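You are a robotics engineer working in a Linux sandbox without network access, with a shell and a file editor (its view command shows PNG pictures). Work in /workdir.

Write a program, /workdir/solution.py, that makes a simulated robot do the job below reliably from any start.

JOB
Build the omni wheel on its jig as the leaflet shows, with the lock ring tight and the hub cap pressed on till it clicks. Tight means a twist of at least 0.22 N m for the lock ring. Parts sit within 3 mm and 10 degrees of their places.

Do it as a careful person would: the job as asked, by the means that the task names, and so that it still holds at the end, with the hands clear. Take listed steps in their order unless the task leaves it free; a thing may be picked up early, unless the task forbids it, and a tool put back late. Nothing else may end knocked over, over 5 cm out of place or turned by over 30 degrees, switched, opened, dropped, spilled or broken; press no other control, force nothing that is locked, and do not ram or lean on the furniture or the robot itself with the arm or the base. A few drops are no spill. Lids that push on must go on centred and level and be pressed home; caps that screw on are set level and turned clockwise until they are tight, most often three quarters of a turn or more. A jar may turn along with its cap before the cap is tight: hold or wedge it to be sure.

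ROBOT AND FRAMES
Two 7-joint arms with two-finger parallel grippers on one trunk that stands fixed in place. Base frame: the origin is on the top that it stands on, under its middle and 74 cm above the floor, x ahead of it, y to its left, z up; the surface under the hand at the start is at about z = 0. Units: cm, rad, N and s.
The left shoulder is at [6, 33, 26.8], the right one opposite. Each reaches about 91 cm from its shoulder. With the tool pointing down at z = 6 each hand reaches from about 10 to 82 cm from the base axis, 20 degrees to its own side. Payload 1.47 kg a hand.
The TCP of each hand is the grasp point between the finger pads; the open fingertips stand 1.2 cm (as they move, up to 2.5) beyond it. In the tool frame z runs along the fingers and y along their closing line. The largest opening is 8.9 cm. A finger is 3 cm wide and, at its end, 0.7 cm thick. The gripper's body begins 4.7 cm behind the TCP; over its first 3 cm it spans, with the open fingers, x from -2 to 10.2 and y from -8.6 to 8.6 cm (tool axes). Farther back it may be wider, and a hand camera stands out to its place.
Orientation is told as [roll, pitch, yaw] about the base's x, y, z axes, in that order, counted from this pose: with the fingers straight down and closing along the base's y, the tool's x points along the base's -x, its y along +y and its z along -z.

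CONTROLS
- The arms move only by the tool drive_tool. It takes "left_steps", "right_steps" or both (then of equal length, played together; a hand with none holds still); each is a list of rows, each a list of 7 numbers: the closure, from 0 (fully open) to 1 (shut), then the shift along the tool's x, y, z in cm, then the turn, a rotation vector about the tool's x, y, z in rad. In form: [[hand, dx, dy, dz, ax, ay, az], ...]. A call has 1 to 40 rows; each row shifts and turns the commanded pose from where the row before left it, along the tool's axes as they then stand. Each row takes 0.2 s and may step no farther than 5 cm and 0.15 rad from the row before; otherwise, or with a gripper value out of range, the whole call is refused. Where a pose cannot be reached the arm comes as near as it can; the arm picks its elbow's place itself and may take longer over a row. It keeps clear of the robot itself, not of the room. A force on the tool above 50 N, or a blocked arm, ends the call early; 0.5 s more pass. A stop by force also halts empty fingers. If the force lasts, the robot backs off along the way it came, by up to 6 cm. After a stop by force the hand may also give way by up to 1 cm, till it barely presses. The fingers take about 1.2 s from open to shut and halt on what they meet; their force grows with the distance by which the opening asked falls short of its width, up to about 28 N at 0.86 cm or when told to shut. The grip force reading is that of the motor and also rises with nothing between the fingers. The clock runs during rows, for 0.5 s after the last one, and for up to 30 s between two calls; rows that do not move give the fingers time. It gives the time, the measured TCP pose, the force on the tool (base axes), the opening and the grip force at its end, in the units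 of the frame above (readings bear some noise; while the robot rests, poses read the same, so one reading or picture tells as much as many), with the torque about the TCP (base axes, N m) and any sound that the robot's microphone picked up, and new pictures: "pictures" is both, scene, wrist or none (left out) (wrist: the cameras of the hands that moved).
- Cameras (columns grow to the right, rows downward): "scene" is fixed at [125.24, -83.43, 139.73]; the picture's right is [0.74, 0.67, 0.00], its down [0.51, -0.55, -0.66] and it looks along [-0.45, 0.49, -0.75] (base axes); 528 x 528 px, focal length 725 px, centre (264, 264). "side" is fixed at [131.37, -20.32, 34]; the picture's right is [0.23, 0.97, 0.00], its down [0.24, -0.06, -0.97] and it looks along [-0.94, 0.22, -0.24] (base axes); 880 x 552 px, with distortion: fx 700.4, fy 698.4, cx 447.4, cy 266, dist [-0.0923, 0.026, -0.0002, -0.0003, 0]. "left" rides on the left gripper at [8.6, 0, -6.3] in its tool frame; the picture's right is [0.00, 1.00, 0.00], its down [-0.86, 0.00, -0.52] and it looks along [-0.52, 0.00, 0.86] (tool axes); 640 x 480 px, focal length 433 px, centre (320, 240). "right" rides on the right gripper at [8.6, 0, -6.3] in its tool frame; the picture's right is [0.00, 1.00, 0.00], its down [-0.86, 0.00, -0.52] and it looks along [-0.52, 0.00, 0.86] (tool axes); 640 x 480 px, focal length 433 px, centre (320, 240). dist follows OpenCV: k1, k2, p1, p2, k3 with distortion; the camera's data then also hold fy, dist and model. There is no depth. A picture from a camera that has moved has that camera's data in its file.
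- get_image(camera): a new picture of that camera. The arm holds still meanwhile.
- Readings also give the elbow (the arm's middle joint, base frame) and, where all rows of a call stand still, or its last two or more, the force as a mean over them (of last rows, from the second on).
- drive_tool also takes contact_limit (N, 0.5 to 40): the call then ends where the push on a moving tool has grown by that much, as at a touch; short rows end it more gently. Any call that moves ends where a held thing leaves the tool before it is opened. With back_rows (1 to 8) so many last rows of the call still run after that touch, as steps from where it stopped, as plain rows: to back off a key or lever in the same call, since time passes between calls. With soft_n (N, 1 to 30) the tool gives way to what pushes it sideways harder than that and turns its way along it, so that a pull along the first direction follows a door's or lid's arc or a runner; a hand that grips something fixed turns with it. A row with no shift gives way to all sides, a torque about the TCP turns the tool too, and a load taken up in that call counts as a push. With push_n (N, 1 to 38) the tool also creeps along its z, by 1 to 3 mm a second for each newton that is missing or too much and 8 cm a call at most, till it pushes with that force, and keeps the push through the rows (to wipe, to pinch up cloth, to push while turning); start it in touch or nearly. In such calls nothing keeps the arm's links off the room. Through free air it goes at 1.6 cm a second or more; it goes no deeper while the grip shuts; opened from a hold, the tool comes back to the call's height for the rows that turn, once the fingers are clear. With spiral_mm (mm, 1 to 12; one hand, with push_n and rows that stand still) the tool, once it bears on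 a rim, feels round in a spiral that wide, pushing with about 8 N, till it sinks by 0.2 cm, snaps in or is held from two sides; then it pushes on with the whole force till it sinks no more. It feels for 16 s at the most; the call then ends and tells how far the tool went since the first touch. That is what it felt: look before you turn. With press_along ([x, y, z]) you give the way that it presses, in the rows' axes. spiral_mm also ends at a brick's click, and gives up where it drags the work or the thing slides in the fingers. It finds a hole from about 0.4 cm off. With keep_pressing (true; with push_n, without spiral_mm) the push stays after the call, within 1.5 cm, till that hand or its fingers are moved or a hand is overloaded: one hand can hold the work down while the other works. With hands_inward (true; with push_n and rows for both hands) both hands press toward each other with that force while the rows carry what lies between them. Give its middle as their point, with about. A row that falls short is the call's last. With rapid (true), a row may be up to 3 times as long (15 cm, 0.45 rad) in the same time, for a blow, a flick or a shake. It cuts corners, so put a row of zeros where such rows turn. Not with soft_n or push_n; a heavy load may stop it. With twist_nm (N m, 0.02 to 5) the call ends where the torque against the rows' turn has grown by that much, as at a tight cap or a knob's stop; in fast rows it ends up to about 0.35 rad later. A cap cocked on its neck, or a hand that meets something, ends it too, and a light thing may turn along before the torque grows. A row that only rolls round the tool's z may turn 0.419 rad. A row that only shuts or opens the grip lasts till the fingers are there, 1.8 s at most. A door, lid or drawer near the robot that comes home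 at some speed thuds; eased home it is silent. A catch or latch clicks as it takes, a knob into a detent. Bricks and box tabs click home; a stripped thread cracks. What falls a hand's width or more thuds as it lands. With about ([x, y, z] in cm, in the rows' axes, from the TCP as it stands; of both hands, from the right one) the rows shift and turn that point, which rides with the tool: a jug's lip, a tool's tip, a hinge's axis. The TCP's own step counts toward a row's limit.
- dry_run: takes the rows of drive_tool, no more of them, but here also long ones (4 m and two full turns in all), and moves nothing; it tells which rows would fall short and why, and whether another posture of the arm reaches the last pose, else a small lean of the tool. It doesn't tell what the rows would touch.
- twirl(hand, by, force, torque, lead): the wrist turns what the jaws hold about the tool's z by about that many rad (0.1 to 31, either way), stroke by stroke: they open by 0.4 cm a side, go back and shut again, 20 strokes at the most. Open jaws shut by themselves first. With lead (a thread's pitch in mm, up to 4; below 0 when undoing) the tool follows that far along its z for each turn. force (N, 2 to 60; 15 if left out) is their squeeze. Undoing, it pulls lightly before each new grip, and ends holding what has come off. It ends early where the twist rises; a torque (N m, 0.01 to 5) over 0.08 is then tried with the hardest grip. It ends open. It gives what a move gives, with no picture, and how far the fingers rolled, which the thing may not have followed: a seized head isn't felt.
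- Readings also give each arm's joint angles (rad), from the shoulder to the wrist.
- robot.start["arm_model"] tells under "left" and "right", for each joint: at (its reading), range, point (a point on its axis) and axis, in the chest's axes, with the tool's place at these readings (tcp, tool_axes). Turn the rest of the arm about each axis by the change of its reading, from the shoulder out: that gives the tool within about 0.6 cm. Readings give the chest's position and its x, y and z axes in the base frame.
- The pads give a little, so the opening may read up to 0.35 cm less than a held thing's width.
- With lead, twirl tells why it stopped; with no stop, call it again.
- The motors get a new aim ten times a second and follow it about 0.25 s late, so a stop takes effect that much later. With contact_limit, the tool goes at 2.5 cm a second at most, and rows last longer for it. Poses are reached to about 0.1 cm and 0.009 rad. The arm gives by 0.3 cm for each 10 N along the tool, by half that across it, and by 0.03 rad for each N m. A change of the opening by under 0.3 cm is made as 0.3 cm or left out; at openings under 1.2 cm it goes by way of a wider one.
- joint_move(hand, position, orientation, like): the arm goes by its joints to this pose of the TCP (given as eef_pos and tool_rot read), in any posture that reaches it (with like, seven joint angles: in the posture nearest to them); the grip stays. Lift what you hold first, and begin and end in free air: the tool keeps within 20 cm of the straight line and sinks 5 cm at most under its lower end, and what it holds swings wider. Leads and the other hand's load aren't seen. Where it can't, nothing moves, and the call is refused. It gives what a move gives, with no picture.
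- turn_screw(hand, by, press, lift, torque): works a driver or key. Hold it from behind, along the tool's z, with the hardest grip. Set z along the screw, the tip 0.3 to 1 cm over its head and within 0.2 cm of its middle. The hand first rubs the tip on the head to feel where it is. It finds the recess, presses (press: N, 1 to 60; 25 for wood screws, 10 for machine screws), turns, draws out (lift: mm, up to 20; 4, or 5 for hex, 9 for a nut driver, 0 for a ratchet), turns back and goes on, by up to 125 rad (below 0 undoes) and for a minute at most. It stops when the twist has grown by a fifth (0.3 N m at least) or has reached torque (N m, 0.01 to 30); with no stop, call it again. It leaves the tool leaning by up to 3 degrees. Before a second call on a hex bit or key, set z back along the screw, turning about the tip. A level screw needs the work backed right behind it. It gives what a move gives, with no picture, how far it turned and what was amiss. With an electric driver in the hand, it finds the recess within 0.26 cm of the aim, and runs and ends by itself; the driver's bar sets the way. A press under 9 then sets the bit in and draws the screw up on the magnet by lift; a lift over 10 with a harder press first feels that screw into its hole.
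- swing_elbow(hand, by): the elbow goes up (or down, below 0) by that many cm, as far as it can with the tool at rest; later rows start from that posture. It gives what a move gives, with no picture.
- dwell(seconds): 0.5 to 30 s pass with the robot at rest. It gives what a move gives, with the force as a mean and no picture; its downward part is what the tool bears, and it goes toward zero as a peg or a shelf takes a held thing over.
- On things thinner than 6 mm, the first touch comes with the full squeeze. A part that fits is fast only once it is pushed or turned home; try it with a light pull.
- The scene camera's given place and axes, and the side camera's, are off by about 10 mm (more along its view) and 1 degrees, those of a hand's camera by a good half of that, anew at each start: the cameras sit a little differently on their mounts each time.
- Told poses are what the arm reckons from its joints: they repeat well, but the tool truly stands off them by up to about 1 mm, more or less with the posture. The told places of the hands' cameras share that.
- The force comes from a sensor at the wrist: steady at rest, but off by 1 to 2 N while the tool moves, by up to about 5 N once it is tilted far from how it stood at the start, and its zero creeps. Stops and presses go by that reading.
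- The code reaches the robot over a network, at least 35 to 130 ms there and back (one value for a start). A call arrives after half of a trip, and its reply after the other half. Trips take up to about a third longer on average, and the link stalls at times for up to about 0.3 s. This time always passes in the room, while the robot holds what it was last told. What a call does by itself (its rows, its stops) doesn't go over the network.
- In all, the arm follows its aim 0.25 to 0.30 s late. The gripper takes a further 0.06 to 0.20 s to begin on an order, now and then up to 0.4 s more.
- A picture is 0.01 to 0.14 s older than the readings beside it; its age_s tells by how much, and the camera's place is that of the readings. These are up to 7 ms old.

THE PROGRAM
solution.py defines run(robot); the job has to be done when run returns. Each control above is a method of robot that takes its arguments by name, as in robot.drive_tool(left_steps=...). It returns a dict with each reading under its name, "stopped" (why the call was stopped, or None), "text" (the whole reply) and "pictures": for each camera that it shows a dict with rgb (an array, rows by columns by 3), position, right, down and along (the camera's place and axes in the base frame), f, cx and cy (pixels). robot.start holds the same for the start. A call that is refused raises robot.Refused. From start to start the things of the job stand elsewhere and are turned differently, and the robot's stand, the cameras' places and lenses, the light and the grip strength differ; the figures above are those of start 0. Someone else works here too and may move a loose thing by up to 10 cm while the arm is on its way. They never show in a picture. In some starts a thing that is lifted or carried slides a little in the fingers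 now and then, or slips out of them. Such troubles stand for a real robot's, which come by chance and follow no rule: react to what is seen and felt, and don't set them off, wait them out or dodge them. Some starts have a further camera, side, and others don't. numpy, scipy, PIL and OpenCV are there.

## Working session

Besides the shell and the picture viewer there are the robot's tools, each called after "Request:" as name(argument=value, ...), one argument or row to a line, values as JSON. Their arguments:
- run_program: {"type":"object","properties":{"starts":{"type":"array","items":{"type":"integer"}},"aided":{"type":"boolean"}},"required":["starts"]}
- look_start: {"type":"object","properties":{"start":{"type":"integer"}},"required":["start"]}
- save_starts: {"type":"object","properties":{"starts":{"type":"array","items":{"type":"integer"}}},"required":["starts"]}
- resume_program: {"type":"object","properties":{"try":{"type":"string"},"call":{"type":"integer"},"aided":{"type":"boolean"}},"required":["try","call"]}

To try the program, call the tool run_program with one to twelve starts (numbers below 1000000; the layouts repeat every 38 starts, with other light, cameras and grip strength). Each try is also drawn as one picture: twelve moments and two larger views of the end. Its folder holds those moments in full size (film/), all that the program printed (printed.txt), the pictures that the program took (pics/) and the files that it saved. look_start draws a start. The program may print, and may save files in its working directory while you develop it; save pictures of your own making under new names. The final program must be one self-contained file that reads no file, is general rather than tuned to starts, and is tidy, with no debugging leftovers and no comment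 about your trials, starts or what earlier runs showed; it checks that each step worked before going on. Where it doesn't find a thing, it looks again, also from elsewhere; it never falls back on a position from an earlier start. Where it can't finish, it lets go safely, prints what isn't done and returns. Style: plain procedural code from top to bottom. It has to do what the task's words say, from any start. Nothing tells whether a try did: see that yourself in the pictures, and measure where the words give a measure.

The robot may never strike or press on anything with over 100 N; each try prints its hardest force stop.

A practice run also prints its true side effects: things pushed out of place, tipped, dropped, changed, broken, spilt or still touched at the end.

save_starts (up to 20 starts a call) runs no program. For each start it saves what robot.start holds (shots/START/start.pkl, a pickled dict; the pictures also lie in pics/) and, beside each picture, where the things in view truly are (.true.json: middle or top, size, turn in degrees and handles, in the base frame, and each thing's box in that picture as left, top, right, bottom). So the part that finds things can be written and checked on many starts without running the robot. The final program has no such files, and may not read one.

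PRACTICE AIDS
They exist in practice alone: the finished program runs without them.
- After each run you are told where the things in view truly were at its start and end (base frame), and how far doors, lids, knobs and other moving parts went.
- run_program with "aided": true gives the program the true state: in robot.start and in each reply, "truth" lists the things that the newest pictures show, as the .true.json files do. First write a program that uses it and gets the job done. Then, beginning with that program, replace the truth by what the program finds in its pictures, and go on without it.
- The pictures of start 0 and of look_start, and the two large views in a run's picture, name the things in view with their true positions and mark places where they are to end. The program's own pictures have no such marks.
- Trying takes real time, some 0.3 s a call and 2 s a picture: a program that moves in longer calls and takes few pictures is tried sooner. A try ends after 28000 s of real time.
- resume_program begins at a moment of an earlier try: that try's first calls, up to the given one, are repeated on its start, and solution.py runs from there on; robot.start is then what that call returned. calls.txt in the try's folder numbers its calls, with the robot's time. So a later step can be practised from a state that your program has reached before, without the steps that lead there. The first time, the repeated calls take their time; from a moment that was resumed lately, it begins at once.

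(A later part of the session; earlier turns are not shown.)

```bash
cd /workdir; sed -n 520,1000p solution.py
```

```text
def search(shots, kind, point, alike, covers):
    """The pose of a part that lies anyhow near the point (None if there is none), and how much of its outline shows."""
    votes = [signs(shot, kind, alike, covers) for shot in shots]
    leans, least = ((0.3,), 0.03) if "plate" in kind else ((0.2, 1.3), 0.15)
    rough = [hunt(shots, votes, kind, point, lean) for lean in leans]
    found = [polish(shots, kind, pose, covers) for score, pose in rough if score > max(least, 0.5 * rough[-1][0])]
    return max(found, key=lambda item: item[1], default=(None, 0.0))


def bore_shows(shots, cap):
    """Whether the pictures show the cap's dark bore at its open end rather than at its dome."""
    votes = 0.0
    for shot in shots:
        facing = (cap[:3, 3] - camera(shot)[:3, 3]) @ cap[:3, 2] / distance(shot, cap[:3, 3])
        circles = np.array([apply(cap, turned([(r, 1.35 * (facing < 0))])) for r in (0.3, 1.05)])
        inner, outer = sample(tint(shot, "metal"), project(shot, circles)).mean(1)
        votes += facing * (0.75 - inner / (outer + 0.01))
    return votes > 0


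def spot_leaflet(shot):
    """Where the picture shows the leaflet's print best, as (score, pose)."""
    eye = camera(shot)

    def grid(*axes):
        return np.stack(np.meshgrid(*axes), -1).reshape(-1, 3)

    def best_of(places, blur, count):
        turn, foot = spin(2, places[:, 2]), places * [1, 1, 0]
        middle = foot + turn @ apply(LEAFLET_FACE, (0, 15, 0))
        sight = eye[:3, 3] - middle
        facing = (sight * (turn @ LEAFLET_FACE[:3, 2])).sum(1) > 0.15 * np.linalg.norm(sight, axis=1)
        ahead = -sight @ eye[:3, 2] > 0.5 * np.linalg.norm(sight, axis=1)
        some = np.flatnonzero(facing & ahead)
        sums = np.zeros((2, 2, len(places)))
        for colour, marks in LEAFLET_PRINT.items():
            image = cv2.GaussianBlur(stain(shot, "ink" if colour == "blank" else colour), (0, 0), blur)
            marks = apply(LEAFLET_FACE, np.c_[marks, np.zeros(len(marks))])
            for first in range(0, len(some), 20000):
                i = some[first:first + 20000]
                points = marks @ np.swapaxes(turn[i], 1, 2) + foot[i, None]
                clear = visible(shot, points)
                inked = sample(image, project(shot, points, eye)) * clear
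                sums[int(colour == "blank")][:, i] += [inked.sum(1), clear.sum(1)]
        score = sums[0, 0] / (sums[0, 1] + 4) - (sums[1, 0] + 0.3) / (sums[1, 1] + 2)
        return score.max(), places[np.argsort(-score)[:count]]

    blur = 4.0 if shot["name"] in HANDS else 2.0
    anywhere = grid(np.arange(-20, 105, 1.5), np.arange(-90, 90, 1.5), np.arange(0, 2 * np.pi, 0.1))
    _, rough = best_of(anywhere, 1.6 * blur, 20)
    steps = grid(np.arange(-1.2, 1.3, 0.3), np.arange(-1.2, 1.3, 0.3), np.arange(-0.08, 0.09, 0.02))
    score, [(x, y, yaw)] = best_of((rough[:, None] + steps).reshape(-1, 3), blur, 1)
    return score, shift(x, y, 0, yaw)


# ---------------------------------------------------------------- the arms and what they must keep clear of

SIDE = {"left": -1.0, "right": 1.0}  # the left arm is the mirror image of the right one
OTHER = {"left": "right", "right": "left"}
SHOULDER = np.array([6.0, -33.0, 26.8])
UPPER, FORE, WRIST = np.array([5.25, 0, 29.3]), np.array([-7.75, 0, 34.25]), np.array([-7.6, 0, 24.68])
LIMITS = np.array([(-3.05, -2.02, -3.05, -0.05, -3.05, -1.65, -3.05), (3.05, 2.05, 3.05, 3.15, 3.05, 3.1, 3.05)]).T
FLIP = np.diag([-1.0, -1.0, 1.0])
OPEN = 8.88
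FLIGHT = HUB_HIGH + 0.7  # on their way, the arms and their loads stay above this height
EYE = frame((8.6, 0, -6.3), spin(1, -0.543) @ spin(2, np.pi / 2))

# (link, from, to, radius); links 0-3 count from the shoulder, 4-5 from the elbow, 6 from the wrist, 7 from the TCP
LINKS = [(0, (0, 0, -23), (0, 0, -4), 5.2), (0, (-7, 0, -23), (-7, 0, -23), 3.2),
         (0, (0, 0, 0), (0, 0, 0), 5.8), (1, (0, 4, 0), (0, 4, 0), 5.2),
         (2, (0, 8, 0), (0, 7, 13), 5.2), (2, (0, 2, 14), (0, 0, 19), 5.0),
         (3, (1, 0, 23), (5.25, 0, 29.3), 5.0), (3, (5.25, 3, 29.3), (5.25, -4, 29.3), 5.0),
         (4, (0, -7, 0), (-7.75, -6, 10), 4.8), (4, (-7.75, -2, 11), (-7.75, 0, 17), 4.6),
         (5, (-7.75, 0, 20), (-7.75, -6.5, 25), 4.2), (5, (-7.75, -7, 26), (-7.75, -6.5, 34.25), 4.2),
         (5, (-7.75, 0, 34.25), (-7.75, 0, 34.25), 4.4),
         (6, (0, 3, 0), (-4, 1, 0), 4.4), (6, (-7.6, 0, -1), (-7.6, 0, 9), 4.3),
         (7, (0, 0, -12), (0, 0, -12), 4.4), (7, (0, -2.5, -8.3), (0, 2.5, -8.3), 3.6),
         (7, (-4.6, 0, -12), (-4.6, 0, -12), 2.9), (7, (5.5, 0, -11.5), (9.4, 0, -7.5), 2.2)]
MAST = [((0, 0, 1), (0, 0, 5), 5.0), ((-9, 0, 11), (5, 0, 10), 3.5), ((-1, 0, 10), (-16.5, 0, 70), 2.8),
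        ((-16.5, 0, 73), (-9, 0, 80), 6.5)]

NOW = {}  # the robot, its last reading, and for each hand its closure and what it holds
ROOM = {}  # name: faces of a convex obstacle, as rows of outward normal and offset


def beads(start, end, radius):
    """A row of balls (x, y, z, radius) that stands in for a capsule."""
    number = int(np.ceil(np.linalg.norm(np.subtract(end, start)) / radius)) + 1
    return np.c_[np.linspace(start, end, number), np.full(number, radius)]


ARM_BALLS = np.vstack([beads(*link[1:]) for link in LINKS])
ARM_LINK = np.concatenate([np.full(len(beads(*link[1:])), link[0]) for link in LINKS])
MAST_BALLS = np.vstack([beads(*part) for part in MAST])
ANY_FINGERS = np.vstack([beads((0, -6, -5), (0, 6, -5), 2.6), beads((0, -3.2, -0.3), (0, 3.2, -0.3), 2.6)])


def mirror(hand):
    return np.diag([1.0, SIDE[hand], 1.0])


def chain(q):
    """Axes and origins of the right arm's links for rows of joint angles; the last of them is the tool."""
    axes = [np.broadcast_to(np.eye(3), (len(q), 3, 3))]
    for joint in range(7):
        axes.append(axes[-1] @ spin(1 if joint % 2 else 2, q[:, joint]))
    axes[7] = axes[7] @ FLIP
    shoulder = np.broadcast_to(SHOULDER, (len(q), 3))
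    elbow = shoulder + axes[3] @ UPPER
    wrist = elbow + axes[4] @ FORE
    return np.stack(axes, 1), np.stack([shoulder] * 4 + [elbow] * 2 + [wrist, wrist + axes[6] @ WRIST], 1)


def tool_at(hand, q):
    axes, origins = chain(np.array([q]))
    return frame(mirror(hand) @ origins[0, 7], mirror(hand) @ axes[0, 7] @ mirror(hand))


def arm_balls(hand, q, extra=np.zeros((0, 4))):
    """The arm's balls for rows of joint angles; extra balls ride with the tool."""
    axes, origins = chain(np.atleast_2d(q))
    balls = np.vstack([ARM_BALLS, extra * [1, SIDE[hand], 1, 1]])
    link = np.r_[ARM_LINK, np.full(len(extra), 7)]
    centres = (np.einsum("nbij,bj->nbi", axes[:, link], balls[:, :3]) + origins[:, link]) @ mirror(hand)
    return centres, balls[:, 3], link


def solve(hand, pose, rolls):
    """Joint angles that reach the pose, nan where none do; rolls are turns of the last joint off its plainest angle."""
    r7 = mirror(hand) @ pose[:3, :3] @ mirror(hand) @ FLIP
    reach = mirror(hand) @ pose[:3, 3] - SHOULDER
    seen = reach @ r7
    q7 = np.tile(wrap(rolls - np.arctan2(-seen[1], -seen[0])), 4)
    swing, lean = np.repeat([1, 1, -1, -1], len(rolls)), np.repeat([1, -1, 1, -1], len(rolls))
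    r6 = r7 @ spin(2, -q7)
    line = reach - r6 @ WRIST
    far = np.linalg.norm(line, axis=1)
    line /= far[:, None]
    with np.errstate(invalid="ignore", divide="ignore"):
        bend = np.arccos((far ** 2 - UPPER @ UPPER - FORE @ FORE) / (2 * np.linalg.norm(UPPER) * np.linalg.norm(FORE)))
        q4 = bend + np.arctan2(UPPER[0], UPPER[2]) - np.arctan2(FORE[0], FORE[2])
        flat = UPPER + spin(1, q4) @ FORE
        slant = np.arctan2(flat[:, 0], flat[:, 2])
        skew = (line * r6[:, :, 1]).sum(1)
        across = (r6[:, :, 1] - skew[:, None] * line) / np.sqrt(1 - skew ** 2)[:, None]
        part = -skew / np.sqrt(1 - skew ** 2) / np.tan(q4 - slant)
        below = part[:, None] * across + (swing * np.sqrt(1 - part ** 2))[:, None] * np.cross(line, across)
    r3 = np.stack([below, np.cross(line, below), line], 2) @ spin(1, -slant)
    q2 = lean * np.arccos(np.clip(r3[:, 2, 2], -1, 1))
    q1 = np.arctan2(lean * r3[:, 1, 2], lean * r3[:, 0, 2])
    q3 = np.arctan2(lean * r3[:, 2, 1], -lean * r3[:, 2, 0])
    rest = np.swapaxes(r3 @ spin(1, q4), 1, 2) @ r6
    q5, q6 = np.arctan2(-rest[:, 0, 1], rest[:, 1, 1]), np.arctan2(-rest[:, 2, 0], rest[:, 2, 2])
    return np.c_[q1, q2, q3, q4, q5, q6, q7]


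def prism(pose, points, grow=0.0):
    """Faces of the upright prism round these points of a thing."""
    points = apply(pose, points)
    normals = np.vstack([spin(2, heading(pose) + np.arange(12) * np.pi / 6)[:, :, 0], (0, 0, 1)])
    return np.c_[normals, (points @ normals.T).max(0) + grow * (1 - normals[:, 2])]


def gap_to(faces, centres, radii):
    return ((centres @ faces[:, :3].T - faces[:, 3]).max(-1) - radii).min(-1)


def gap_between(centres, radii, balls):
    far = cdist(centres.reshape(-1, 3), balls[:, :3]) - balls[:, 3]
    return (far.min(1).reshape(centres.shape[:2]) - radii).min(1)


def joints(hand):
    return np.array(NOW["reading"][hand + "_joint angles"], float)


def standing(hand, q=None, first=0, last=7):
    """The balls of these links of an arm at rest, with its fingers at any opening."""
    centres, radii, link = arm_balls(hand, joints(hand) if q is None else q, ANY_FINGERS)
    return np.c_[centres[0], radii][(link >= first) & (link <= last)]


def hand_balls(width, load=None):
    """Balls for the fingers at this opening and for a load, given as (kind, pose in the tool's frame)."""
    tip = tip_reach(width)
    balls = [(x, s * (width / 2 + r - 0.1), tip - back, r) for x in (-1.1, 0, 1.1) for s in (-1, 1)
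             for back, r in ((0.45, 0.45), (1.4, 0.55), (2.8, 0.8))]
    balls += [(0, s * (width / 2 + out), tip - back, r) for s in (-1, 1)
              for out, back, r in ((1.3, 4.6, 1.5), (2.4, 6.4, 1.8))]
    if load:
        corners = apply(load[1], corners_of(load[0]))
        ways = Rotation.random(20, random_state=0).apply((0, 0, 1))
        balls += [(*corner, 0.3) for corner in corners[np.unique((corners @ ways.T).argmax(0))]]
    return np.array(balls)


def leeway(hand, q, extra, ignore=(), floor=0.0, other_links=7):
    """By how much each row of joint angles clears the room and the robot, beyond the margins that are due."""
    centres, radii, link = arm_balls(hand, q, extra)
    moving = link >= 2
    body, size = centres[:, moving], radii[moving]
    gaps = [(body[..., 2] - size).min(1) - floor, gap_between(body, size, MAST_BALLS) - 0.8,
            gap_between(body, size, standing(OTHER[hand], last=other_links)) - (2.6 if other_links else 2.4)]
    gaps += [gap_to(faces, body, size) for name, faces in ROOM.items() if name not in ignore]
    for outer, inner in ((link >= 6, link <= 3), (link == 5, link <= 1)):
        far = np.linalg.norm(centres[:, outer, None] - centres[:, None, inner], axis=3)
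        gaps.append((far - radii[outer, None] - radii[inner]).min((1, 2)) - 0.5)
    return np.min(gaps, 0)


def posture(hand, poses, extra, ignore=(), floor=0.0):
    """The most comfortable way to reach all these poses: (cost, joint angles for each), or (inf, None)."""
    rolls = np.r_[np.arange(-8, 9) * 0.02, np.arange(0.2, 2 * np.pi - 0.19, 0.06)]
    q = [solve(hand, poses[0], rolls)]
    for pose in poses[1:]:
        same = solve(hand, pose, rolls)
        twin = same.reshape(2, 2, -1, 7)[:, ::-1].reshape(-1, 7)  # the upper arm may pass through the upright
        q.append(np.where((np.abs(twin - q[-1]).sum(1) < np.abs(same - q[-1]).sum(1))[:, None], twin, same))
    q = np.stack(q, 1)
    inside = np.minimum(q - LIMITS[:, 0], LIMITS[:, 1] - q).min((1, 2))
    q = q[(inside > 0.06) & (np.abs(np.diff(q, axis=1)).max((1, 2), initial=0) < 1.2) & (q[..., 3].min(1) > 0.52)]
    if len(q) == 0:
        return np.inf, None
    inside = np.minimum(q - LIMITS[:, 0], LIMITS[:, 1] - q).min((1, 2))
    cost = (np.abs(q[..., 2]).max(1) + 0.5 * np.abs(q[..., 4]).max(1) + 4 * np.maximum(0.35 - inside, 0)
            + 3 * np.maximum(0.8 - q[..., 3].min(1), 0) + 3 * np.maximum(0.4 - q[..., 5].min(1), 0)
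            + 0.06 * np.abs(q[:, 0] - joints(hand)).sum(1))
    ranks = np.argsort(cost)[:60]
    best = (np.inf, None)
    for some in (ranks[:4], ranks[4::2]):
        if len(some) == 0 or best[0] < cost[ranks[0]] + 0.3:
            break
        rows = q[some].reshape(-1, 7)
        gap = leeway(hand, rows, extra, ignore, floor, 0).reshape(len(some), -1).min(1)
        wide = leeway(hand, rows, extra[:0], set(ROOM) - {"leaflet", "wall"}, -9, 0).reshape(len(some), -1).min(1)
        total = np.where(gap > 0, cost[some] + 0.5 * np.maximum(3 - wide, 0), np.inf)
        if total.min() < best[0]:
            best = (total.min(), q[some[total.argmin()]])
    return best


def route(hand, goal, extra):
    """Joint angles that lead from where the arm is to the goal, as well clear of the room and the robot as may be."""
    start = joints(hand)
    ends = np.array([start, goal])
    at_ends = leeway(hand, ends, extra, floor=FLIGHT)
    if at_ends[1] < -0.7:
        raise Blocked(f"there is no room for the {hand} arm")
    weights = np.array([1, 1.2, 0.7, 0.8, 0.4, 0.4, 0.15])
    least = min(0.3, at_ends.min() - 0.15)

    def spare(q):
        needed = np.minimum((at_ends - 0.2 + 4 * cdist(q * weights, ends * weights)).min(1), margin)
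        return leeway(hand, q, extra, floor=FLIGHT) - needed

    def free(a, b):
        line = np.linspace(a, b, int(np.linalg.norm((b - a) * weights) / 0.025) + 2)
        return all(spare(some).min() >= 0 for some in (line[::6], line))

    for spread, margin, number in ((0.15, 2.0, 260), (0.35, 1.2, 260), (0.7, 1.2, 600), (0.7, least, 600)):
        if free(start, goal):
            return [goal]
        nodes = start + DICE.uniform(-0.3, 1.3, (number, 1)).clip(0, 1) * (goal - start)
        nodes += DICE.normal(0, spread, nodes.shape) * DICE.uniform(0.3, 1, (number, 1))
        raised = nodes[::3]
        raised[:, [1, 3]] = DICE.uniform((-0.7, 0.8), (0.7, 2.3), (len(raised), 2))
        raised[:, 5] = np.pi - raised[:, 1] - raised[:, 3]
        nodes = nodes.clip(LIMITS[:, 0] + 0.1, LIMITS[:, 1] - 0.1)
        nodes = np.vstack([ends, nodes[spare(nodes) > 0.5]])
        cost, checked = cdist(nodes * weights, nodes * weights) ** 2 + 0.2, set()
        for _ in range(200):
            total, before = dijkstra(cost, indices=1, return_predecessors=True)
            if not np.isfinite(total[0]):
                break
            path = [0]
            while path[-1] != 1:
                path.append(before[path[-1]])
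            legs = set(zip(path, path[1:]))
            barred = [(a, b) for a, b in legs - checked if not free(nodes[a], nodes[b])]
            checked |= legs
            for a, b in barred:
                cost[a, b] = cost[b, a] = 0
            if not barred:
                way = [0]
                while way[-1] != 1:
                    way.append(next(b for b in path[::-1] if free(nodes[way[-1]], nodes[b])))
                return list(nodes[way[1:]])
    raise Blocked(f"no free way for the {hand} arm")


# ---------------------------------------------------------------- moving and looking

def order(control, **arguments):
    """Calls one of the robot's controls and keeps its readings; gives the reason if it was stopped."""
    try:
        reply = getattr(NOW["robot"], control)(**arguments)
    except NOW["robot"].Refused as refusal:
        raise Blocked(f"{control} was refused: {refusal}")
    NOW["reading"] = {**NOW["reading"], **reply}
    NOW["heard"] += str(reply.get("heard", ""))
    if reply["stopped"] or control == "twirl" or "push_n" in arguments:
        for hand in HANDS:
            NOW[hand]["aim"] = tool(hand)
    if "left the tool" in str(reply["stopped"]):
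        raise Trouble("it slipped out of the fingers")
    return reply["stopped"]


def tool(hand):
    reading = NOW["reading"]
    turn = Rotation.from_euler("xyz", reading[hand + "_tool_rot"]).as_matrix()
    return frame(reading[hand + "_eef_pos"], turn) @ DOWN


def opening(hand):
    return NOW["reading"][hand + "_grip_width"]


def roll(hand):
    """How far the tool is turned about its z from the middle of the last joint's range."""
    return SIDE[hand] * joints(hand)[6]


def rows_to(hand, start, goal, pace):
    move = between(start, goal)
    number = int(max(1, np.ceil(np.linalg.norm(move[:3]) / pace), np.ceil(np.linalg.norm(move[3:]) / 0.13)))
    steps = [Rotation.from_rotvec(-move[3:] * k / number).apply(move[:3] / number) for k in range(number)]
    return [[float(x) for x in (NOW[hand]["closure"], *step, *move[3:] / number)] for step in steps]


def drive(hand, rows, **options):
    for first in range(0, len(rows), 40):
        if order("drive_tool", **{hand + "_steps": rows[first:first + 40]}, **options):
            break
    return NOW["reading"]["stopped"]


def glide(hand, goal, pace=2.5, **options):
    """Moves the tool in a straight line to this pose; tells whether it met something on the way."""
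    for _ in range(2):
        start, NOW[hand]["aim"] = NOW[hand]["aim"], goal
        stopped = drive(hand, rows_to(hand, start, goal, pace), **options)
        if stopped and not options:
            raise Blocked(stopped)
        off = between(tool(hand), goal)
        if stopped or np.linalg.norm(off[:3]) < 0.25 and np.linalg.norm(off[3:]) < 0.025:
            return bool(stopped)
        NOW[hand]["aim"] = tool(hand)
    if np.linalg.norm(off[:3]) > 0.6:
        raise Blocked(f"the {hand} hand fell short")
    return False


def rise(hand, height):
    glide(hand, shift(z=height) @ NOW[hand]["aim"])


def set_jaws(hand, width):
    NOW[hand]["closure"] = float(np.clip(1 - width / OPEN, 0, 1))
    drive(hand, [[NOW[hand]["closure"]] + [0.0] * 6] * 2)


def hop(hand, q, stride):
    """Moves by the joints in legs no longer than the stride; a leg that the robot refuses is cut shorter."""
    start = joints(hand)
    for leg in np.linspace(start, q, int(np.abs(q - start)[:6].max() / stride) + 2 + 2 * (stride < 0.5))[1:]:
        pose = tool_at(hand, leg)
        angles = Rotation.from_matrix((pose @ DOWN)[:3, :3]).as_euler("xyz")
        try:
            order("joint_move", hand=hand, position=pose[:3, 3].tolist(), orientation=angles.tolist(),
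                  like=leg.tolist())
        except Blocked:
            if stride < 0.5:
                raise
            hop(hand, leg, 0.3)
        if NOW["reading"]["stopped"]:
            raise Blocked(NOW["reading"]["stopped"])
        NOW[hand]["aim"] = pose


def follow(hand, goal, width=0.0):
    for point in route(hand, goal, hand_balls(max(opening(hand), width), NOW[hand]["load"])):
        hop(hand, point, 0.9)


def folds(hand):
    """Postures with the arm drawn in and the tool pointing down."""
    q7 = 1.6 * np.sign(joints(hand)[6])
    return np.array([(q1, q2, 0, q4, 0, np.pi - q2 - q4, q7) for q1 in np.arange(-2.4, 2.41, 0.2)
                     for q2, q4 in ((-0.45, 1.1), (-0.45, 1.75), (-0.1, 2.0), (0.2, 1.8))])


def make_room(hand, postures):
    """Folds the other arm away unless it is well clear of these postures and the way there; gives the gap at them."""
    other = OTHER[hand]
    areas = [arm_balls(hand, q, hand_balls(OPEN))[:2] for q in (postures, np.linspace(joints(hand), postures[0], 8))]

    def gaps(q):
        return np.array([gap_between(*area, standing(other, q, first=2)).min() for area in areas])

    def room(q):
        there, on_the_way = gaps(q)
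        return min(there, 7) + min(there, on_the_way, 14)

    if gaps(joints(other)).min() < 6:
        options = folds(other)[leeway(other, folds(other), hand_balls(OPEN), floor=12) > 1]
        merit = np.array([room(q) + 0.1 * min(apart(tool_at(other, q), tool_at(hand, postures[-1])), 70)
                          - 1.5 * np.abs(q - joints(other))[:6].sum() for q in options])
        for q in options[np.argsort(-merit)[:6]]:
            if room(q) > room(joints(other)) + 1:
                with contextlib.suppress(Blocked):
                    follow(other, q)
                    break
    return gaps(joints(other))[0]


def travel(hand, postures, width=0.0):
    """Goes to the first of these postures, with the other arm out of the way of them all.

    Given a width, the jaws narrow to it before setting out or widen to it on arrival.
    """
    NOW["busy"] = hand
    if width and width < opening(hand) - 0.15:
        set_jaws(hand, width)
    if make_room(hand, postures) < 3.5:  # this arm may itself be what hems the other one in
        make_room(OTHER[hand], folds(OTHER[hand])[::4])
        make_room(hand, postures)
    follow(hand, postures[0], width)
    if width and abs(width - opening(hand)) > 0.15:
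        set_jaws(hand, width)


def shot_of(reading, name):
    """A picture with its camera's data; "depth" tells how far off the robot itself is at each pixel."""
    picture = reading["pictures"][name]
    axes = Rotation.from_matrix(np.c_[picture["right"], picture["down"], picture["along"]]).as_matrix()
    shot = {"rgb": picture["rgb"], "camera": frame(picture["position"], axes), "name": name,
            "focal": np.array([picture["f"], picture.get("fy", picture["f"])]), "dist": picture.get("dist", (0, 0)),
            "centre": np.array([picture["cx"], picture["cy"]]) - 0.5,
            "depth": np.full(picture["rgb"].shape[:2], 255, np.uint8)}
    eye = camera(shot)
    balls = [MAST_BALLS, *(standing(hand, last=5 if hand == name else 7) for hand in HANDS)]
    balls = np.vstack(balls + [(*(SHOULDER * [1, SIDE[hand], 0]), 7.0) for hand in HANDS])
    ring = turned([(1.0, 0.0)], 16)
    for ball in balls[np.argsort(-distance(shot, balls[:, :3]))]:
        sight = ball[:3] - eye[:3, 3]
        if sight @ eye[:3, 2] > max(ball[3], 0.45 * np.linalg.norm(sight)):
            facing = Rotation.align_vectors([sight], [(0, 0, 1)])[0]
            rim = project(shot, ball[:3] + facing.apply(ring * ball[3] * 1.1), eye)
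            paint(shot["depth"], rim, int(distance(shot, ball[:3])) - 1)
    for hand in HANDS:
        for finger in finger_shapes(opening(hand)):
            corners = apply(tool(hand), finger)
            if ((corners - eye[:3, 3]) @ eye[:3, 2]).min() > 1:
                paint(shot["depth"], project(shot, corners, eye), 0)
    return shot


def look(name):
    if name in HANDS:
        order("dwell", seconds=0.5)
    order("get_image", camera=name)
    return shot_of(NOW["reading"], name)


def view(hand, point, far, yaws):
    """Points the hand's camera at a point, with the first of these turns of the tool that the arm can reach."""
    back = shift(*-apply(EYE, (0, 0, far)))
    for tilt in (0.0, 0.3, -0.3, 0.6, -0.6):
        for yaw in yaws:
            pose = shift(*point, yaw) @ DOWN @ leaning(tilt) @ back
            _, postures = posture(hand, [pose], hand_balls(OPEN) + (0, 0, 0, 1), floor=FLIGHT)
            if postures is not None:
                with contextlib.suppress(Blocked):
                    travel(hand, postures, OPEN)
                    return look(hand)
    return None


# ---------------------------------------------------------------- finding things
```

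```bash
cd /workdir; sed -n 1000,1270p solution.py
```

```text
# ---------------------------------------------------------------- finding things

SEEN = {kind: [] for kind in SHAPES}  # (score, pose) of the loose things; the score is over 1 if seen from close by
BUILT = {}  # name: (kind, pose) of the jig and of the parts on it
COMPASS = np.arange(12) * np.pi / 6
ABOUT = np.array([0, 0.3, -0.3, 0.6, -0.6])
ASKEW = 3.0  # the height noted for a part whose attitude is not known


def pieces(kind, pose, swell=1.0):
    return [apply(pose, piece * swell) for piece in SHAPES[kind]]


def screens_for(kind):
    """What may be mistaken for a loose part of this kind."""
    alike = {"hub": ("jig",), "grooved plate": ("jig",), "roller": ("roller",)}.get(kind, ())
    return [NOW["leaflet"]] + [piece for part in BUILT.values() if part[0] in alike for piece in pieces(*part, 1.1)]


def hiding(name=None):
    """What may hide a part: the leaflet and the wheel, save for the part of this name."""
    return [NOW["leaflet"]] + [piece for other, part in BUILT.items() if other != name for piece in pieces(*part, 1.03)]


def note(shot):
    """Brings what is known of the loose things up to date with a picture."""
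    close = shot["name"] in HANDS
    eye = camera(shot)
    middle, reach = (shift(*(eye[:2, 3] + 20 * eye[:2, 2])), 20 + eye[2, 3]) if close else (shift(35, 0), 70)

    def in_view(pose):
        corners = apply(pose, oblong(2, 2, 0, 2))
        return apart(pose, middle) < reach - 3 and visible(shot, corners[None], [NOW["leaflet"]]).all()

    for kind in SHAPES:
        if kind not in BUILT:
            level = shift(z=BOARD_TOP + ROLLER_R) if kind == "roller" else np.eye(4)
            found = spot(shot, kind, level @ middle, reach, screens_for(kind))
            new = [(score + close, pose) for score, pose in found if score > 0.45]
            if close:
                unseen = [old for old in SEEN[kind] if not in_view(old[1])]
                SEEN[kind] = new + [old for old in unseen if all(apart(old[1], pose) > 3 for _, pose in new)]
            else:
                SEEN[kind] += [one for one in new if all(apart(one[1], pose) > 4 for _, pose in SEEN[kind])]


def furnish(wanted=None, place=None, sure=1.65):
    """Enters what stands on the table as obstacles, except for the wanted part at its place."""
    for name in [name for name in ROOM if name[0] in ("loose", "built")]:
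        del ROOM[name]
    for kind, sightings in SEEN.items():
        for i, (score, pose) in enumerate(sightings):
            if score > sure and not (kind == wanted and (kind != "roller" or apart(pose, place) < 2.2)):
                ROOM["loose", kind, i] = prism(pose, corners_of(kind), -0.5 if kind == "roller" else 0.0)
    for name, (kind, pose) in BUILT.items():
        for top in {piece[:, 2].max() for piece in SHAPES[kind]} - {0.0}:
            layer = np.vstack([piece for piece in SHAPES[kind] if piece[:, 2].max() == top])
            ROOM["built", name, top] = np.vstack([(0, 0, -1, -lowest(kind, pose)), prism(pose, layer, 0.2)])


def obstacles(group):
    return [name for name in ROOM if name[0] == group]


def fence(leaflet, margin):
    """Enters the leaflet and the wall behind it as obstacles."""
    NOW["leaflet"] = apply(leaflet, LEAFLET * (1.02 + 0.02 * margin))
    face = leaflet @ LEAFLET_FACE
    slope = np.r_[face[:3, 2], face[:3, 2] @ face[:3, 3]]
    ROOM["leaflet"] = np.vstack([prism(leaflet, LEAFLET), slope]) + [0, 0, 0, margin]
    back, arms = leaflet[:3, 1], NOW["arms at start"]
    wall = max(back @ leaflet[:3, 3] + 13.5 - margin, (arms[:, :3] @ back + arms[:, 3]).max() + 0.5)
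    ROOM["wall"] = -np.array([np.r_[back, wall]])


def fixed_views():
    return [look(name) for name in NOW["robot"].start["pictures"] if name not in HANDS]


def turning_views():
    """Pictures all round from both hands, each raised and turned on the spot."""
    for hand in HANDS:
        with contextlib.suppress(Trouble):
            rise(hand, max(1.0, 36 - tool(hand)[2, 3]))
            for angle in np.copysign(1, roll(hand)) * np.array([2.5, 1.5, 0.5, -0.5, -1.5, -2.5]):
                glide(hand, tool(hand) @ shift(yaw=angle - roll(hand)))
                yield look(hand)
    yield from fixed_views()


def find_leaflet(shots):
    """Fences the leaflet off if one of these pictures shows it; a picture from a hand counts for more."""
    found = [(shot["name"] in HANDS, score, pose) for shot in shots
             for score, pose in [spot_leaflet(shot)] if score > 0.42]
    if found:
        close, _, pose = max(found, key=lambda item: 0.2 * item[0] + item[1])
        fence(pose, 1.5 if close else 4.0)
        return close, pose


def wider_views(kind, middle):
    """Looks further and further for what was not found: from the fixed cameras, on the jig, all over the table."""
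    yield
    for shot in fixed_views():
        note(shot)
    yield
    if BUILT:
        SEEN[kind].append((1.6, shift(*BUILT["jig"][1][:2, 3], ASKEW)))
        yield
    spots = [shift(x, y) for x in (8, 30, 52, 76) for y in (-66, -44, -22, 0, 22, 44, 66)]
    for place in [middle] + sorted(spots, key=lambda place: apart(place, middle)):
        if min(gap_to(ROOM[name], place[None, :3, 3], 0) for name in ("wall", "leaflet")) > 0:
            hand = "left" if place[1, 3] > 0 else "right"
            furnish()
            outward = np.arctan2(place[1, 3] + 33 * SIDE[hand], place[0, 3] - 6)
            shot = view(hand, place[:3, 3] * [1, 1, 0], 38, outward + np.array([0.7, -0.7, 1.4, -1.4, 2.2, -2.2, 3.1]))
            for shot in [shot] + fixed_views()[:1] if shot else []:
                note(shot)
            yield


def out_from_under(point):
    """The direction that leads out from under the wheel's rim; None for a point that isn't under it."""
    way = np.subtract(point, BUILT["jig"][1][:3, 3])
    if "grooved plate" in BUILT and way[2] < JIG_SEAT + FLANGE and 3 < np.hypot(*way[:2]) < 9:
        return np.arctan2(way[1], way[0])


def views_round(point, far):
    """Pictures of a point from three sides, by whichever hand gets there."""
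    furnish()
    outward = out_from_under(point)
    for hand in sorted(NOW["ready"], key=lambda hand: hand != NOW["busy"]):
        turns = np.copysign(1, roll(hand)) * np.array([2.0, 0.0, -2.0])
        yaws = heading(tool(hand) @ DOWN) + roll(hand) - turns if outward is None else outward + np.pi - 0.4 * turns
        shots = [view(hand, point, far, yaw + ABOUT) for yaw in yaws + DICE.uniform(-0.3, 0.3)]
        shots = [shot for shot in shots if shot]
        if len(shots) >= 2:
            return shots
    raise Trouble("no hand gets a look at it")


def resting(kind, pose):
    """Whether the part stands upright and free on the table, or a roller lies level on the table or its board."""
    levels = ROLLER_R + np.array([0, BOARD_TOP]) if kind == "roller" else np.zeros(1)
    upright = pose[2, 2] > np.cos(0.025 if "plate" in kind else 0.28 if kind == "hub cap" else 0.08)
    return upright and np.abs(pose[2, 3] - levels).min() < 0.35 and out_from_under(pose[:3, 3]) is None


def remember(kind, pose):
    """Notes a place at which the part is to be looked for first."""
    if resting(kind, pose):
        pose = shift(*pose[:2, 3], pose[2, 3] * (kind == "roller"), heading(pose))
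    SEEN[kind].append((4.0, pose))


def forget(kind, pose):
    SEEN[kind] = [(score, other) for score, other in SEEN[kind] if kind == "roller" and apart(other, pose) > 2.2]


def doubt(kind, place):
    """Marks what was seen at this place as perhaps lying askew, by raising it off the table."""
    SEEN[kind] = [(score, shift(*pose[:2, 3], ASKEW) if apart(pose, place) < 2.2 and resting(kind, pose) else pose)
                  for score, pose in SEEN[kind]]


def examine(kind, guess):
    """The pose, in any attitude, of a part that has fallen near the guess."""
    known = [("roller", pose) for score, pose in SEEN["roller"] if score > 1.65 and resting("roller", pose)]
    alike = screens_for(kind) + [piece for part in known if kind == "roller" for piece in pieces(*part, 1.2)]
    if kind == "hub":  # it shows well against the jig's black base
        alike.pop()
    first = point = np.r_[guess[:2, 3], 2.0]
    for _ in range(6):
        shots = views_round(point, 38 if point is first else 24)
        for shot in shots:
            note(shot)
        pose, share = search(shots, kind, point, alike, hiding()[1:])
        if pose is None:
            break
        pose = shift(z=max(0.0, -lowest(kind, pose))) @ pose
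        middle = apply(pose, middle_of(kind))
        if point is first or np.linalg.norm(middle - point) > 5:
            point = middle
        elif share < {"hub": 0.5, "grooved plate": 0.45}.get(kind, 0.62):
            alike, point = alike + pieces(kind, pose, 1.3), first
        elif kind == "roller":
            return shift(*middle, heading(pose)) @ leaning(-np.arcsin(pose[2, 0]))
        elif kind == "hub cap" and not bore_shows(shots, pose):
            return fit(shots, kind, turned_over(kind, pose), freedom(kind, 0.5, 0.5, 0.1), hiding())[0]
        else:  # the ring and the grooved plate look alike from both sides
            upward = {"lock ring": guess[:3, 2] + [0, 0, 0.5], "grooved plate": (0, 0, 1)}.get(kind, pose[:3, 2])
            return pose if pose[:3, 2] @ upward > 0 else turned_over(kind, pose)
    SEEN[kind].append((1.0, guess))
    raise Trouble("it is not to be seen there")


def places(kind):
    """Places where a thing may be, the likeliest first; a place counts for less each time that it is tried."""
    tried = []
    middle = next((pose for _, pose in SEEN[kind]), BUILT["jig"][1] if BUILT else shift(35, 0))
    for _ in wider_views(kind, middle):
        for _ in range(12):
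            merit = [score - min(3.0, 0.5 * sum(apart(pose, old) < 3 for old in tried)) for score, pose in SEEN[kind]]
            if max(merit, default=0) < 0.45:
                break
            tried.append(SEEN[kind].pop(int(np.argmax(merit)))[1])
            yield tried[-1]


def locate(shot, kind, guess):
    """The exact pose of a loose part near the guess, or None."""
    found = [(score, pose) for score, pose in spot(shot, kind, guess, 13, screens_for(kind)) if score > 0.35]
    screens, slack = hiding(), freedom(kind, 1.0, 1.0 * (kind == "roller"), 0.0, 0.2)
    for _, pose in sorted(found, key=lambda item: 0.02 * apart(item[1], guess) - item[0])[:2]:
        pose = snap(shot, kind, pose, 1.0, 0.08 if "plate" in kind else PERIOD[kind] / 2, screens)
        pose, share = fit_round([shot], kind, pose, slack, screens, NARROW)
        if share > SURE[kind]:
            return pose


def calibrate(hand, jig):
    """Measures the jig from four sides, and with it how the hand's camera sits on its mount."""
    outward = np.arctan2(jig[1, 3] + 33 * SIDE[hand], jig[0, 3] - 6)
    shots, sense = [], -np.copysign(1, roll(hand))
    for turn, ahead, aside, far in ((0.8, 3, 5, 21), (2.3, -2, -5, 25), (-2.3, 3, -5, 20), (-0.8, -2, 5, 23)):
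        yaw = outward + sense * turn
        shot = view(hand, apply(shift(*jig[:2, 3], 0, yaw), (ahead, aside, 0)), far, yaw + ABOUT)
        if shot:
            shots.append(shot)
    if len(shots) >= 3:
        pose, share = fit(shots, "jig", jig, [1, 1, 0.02, 0.004, 0.004, 0.1], spans=(24, 18, *WIDE), mount=True)
        if share > SURE["jig"]:
            for shot in shots:
                note(shot)
            NOW["ready"].append(hand)
            return shift(*pose[:3, 3], heading(pose))
    MOUNT[hand] = np.zeros(6)


def survey(robot):
    """Finds the leaflet and the jig, and makes the hands' cameras exact."""
    NOW.update(robot=robot, reading=robot.start, heard="", busy=None, ready=[])
    for hand in HANDS:
        NOW[hand] = {"closure": 0.0, "load": None, "aim": tool(hand), "setbacks": 0}
        ROOM[hand] = prism(shift(6, -33 * SIDE[hand]), turned([(6.6, 1.3)]))
    NOW["arms at start"] = np.vstack([standing(hand) for hand in HANDS])
    shots = [shot_of(robot.start, name) for name in robot.start["pictures"]]
    leaflet = find_leaflet(shots) or next(filter(None, (find_leaflet([shot]) for shot in turning_views())), None)
    if not leaflet:
        raise Trouble("the leaflet is nowhere to be seen")
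    for shot in sorted(shots, key=lambda shot: shot["name"] != "scene"):
        note(shot)
    for guess in places("jig"):
        hands = sorted(HANDS, key=lambda hand: abs(apart(guess, shift(6, -33 * SIDE[hand])) - 45))
        yaws = sorted(COMPASS, key=lambda yaw: abs(wrap(yaw - heading(tool(hands[0]) @ DOWN))))
        shot = view(hands[0], guess[:3, 3], 32, yaws)
        found = spot(shot, "jig", guess, 12, [NOW["leaflet"]]) if shot else []
        jig = calibrate(hands[0], found[0][1]) if found and found[0][0] > 0.6 else None
        if jig is not None:
            break
    else:
        raise Trouble("the jig is nowhere to be seen")
    BUILT["jig"], SEEN["jig"], NOW["origin"] = ("jig", jig), [], jig
    furnish()
    face = leaflet[1] @ LEAFLET_FACE
    shot = view(hands[0], apply(face, (0, 3, 12)), 28, heading(face) + np.pi / 2 + ABOUT)
    find_leaflet([shot] if shot else [])
    calibrate(hands[1], jig)
```

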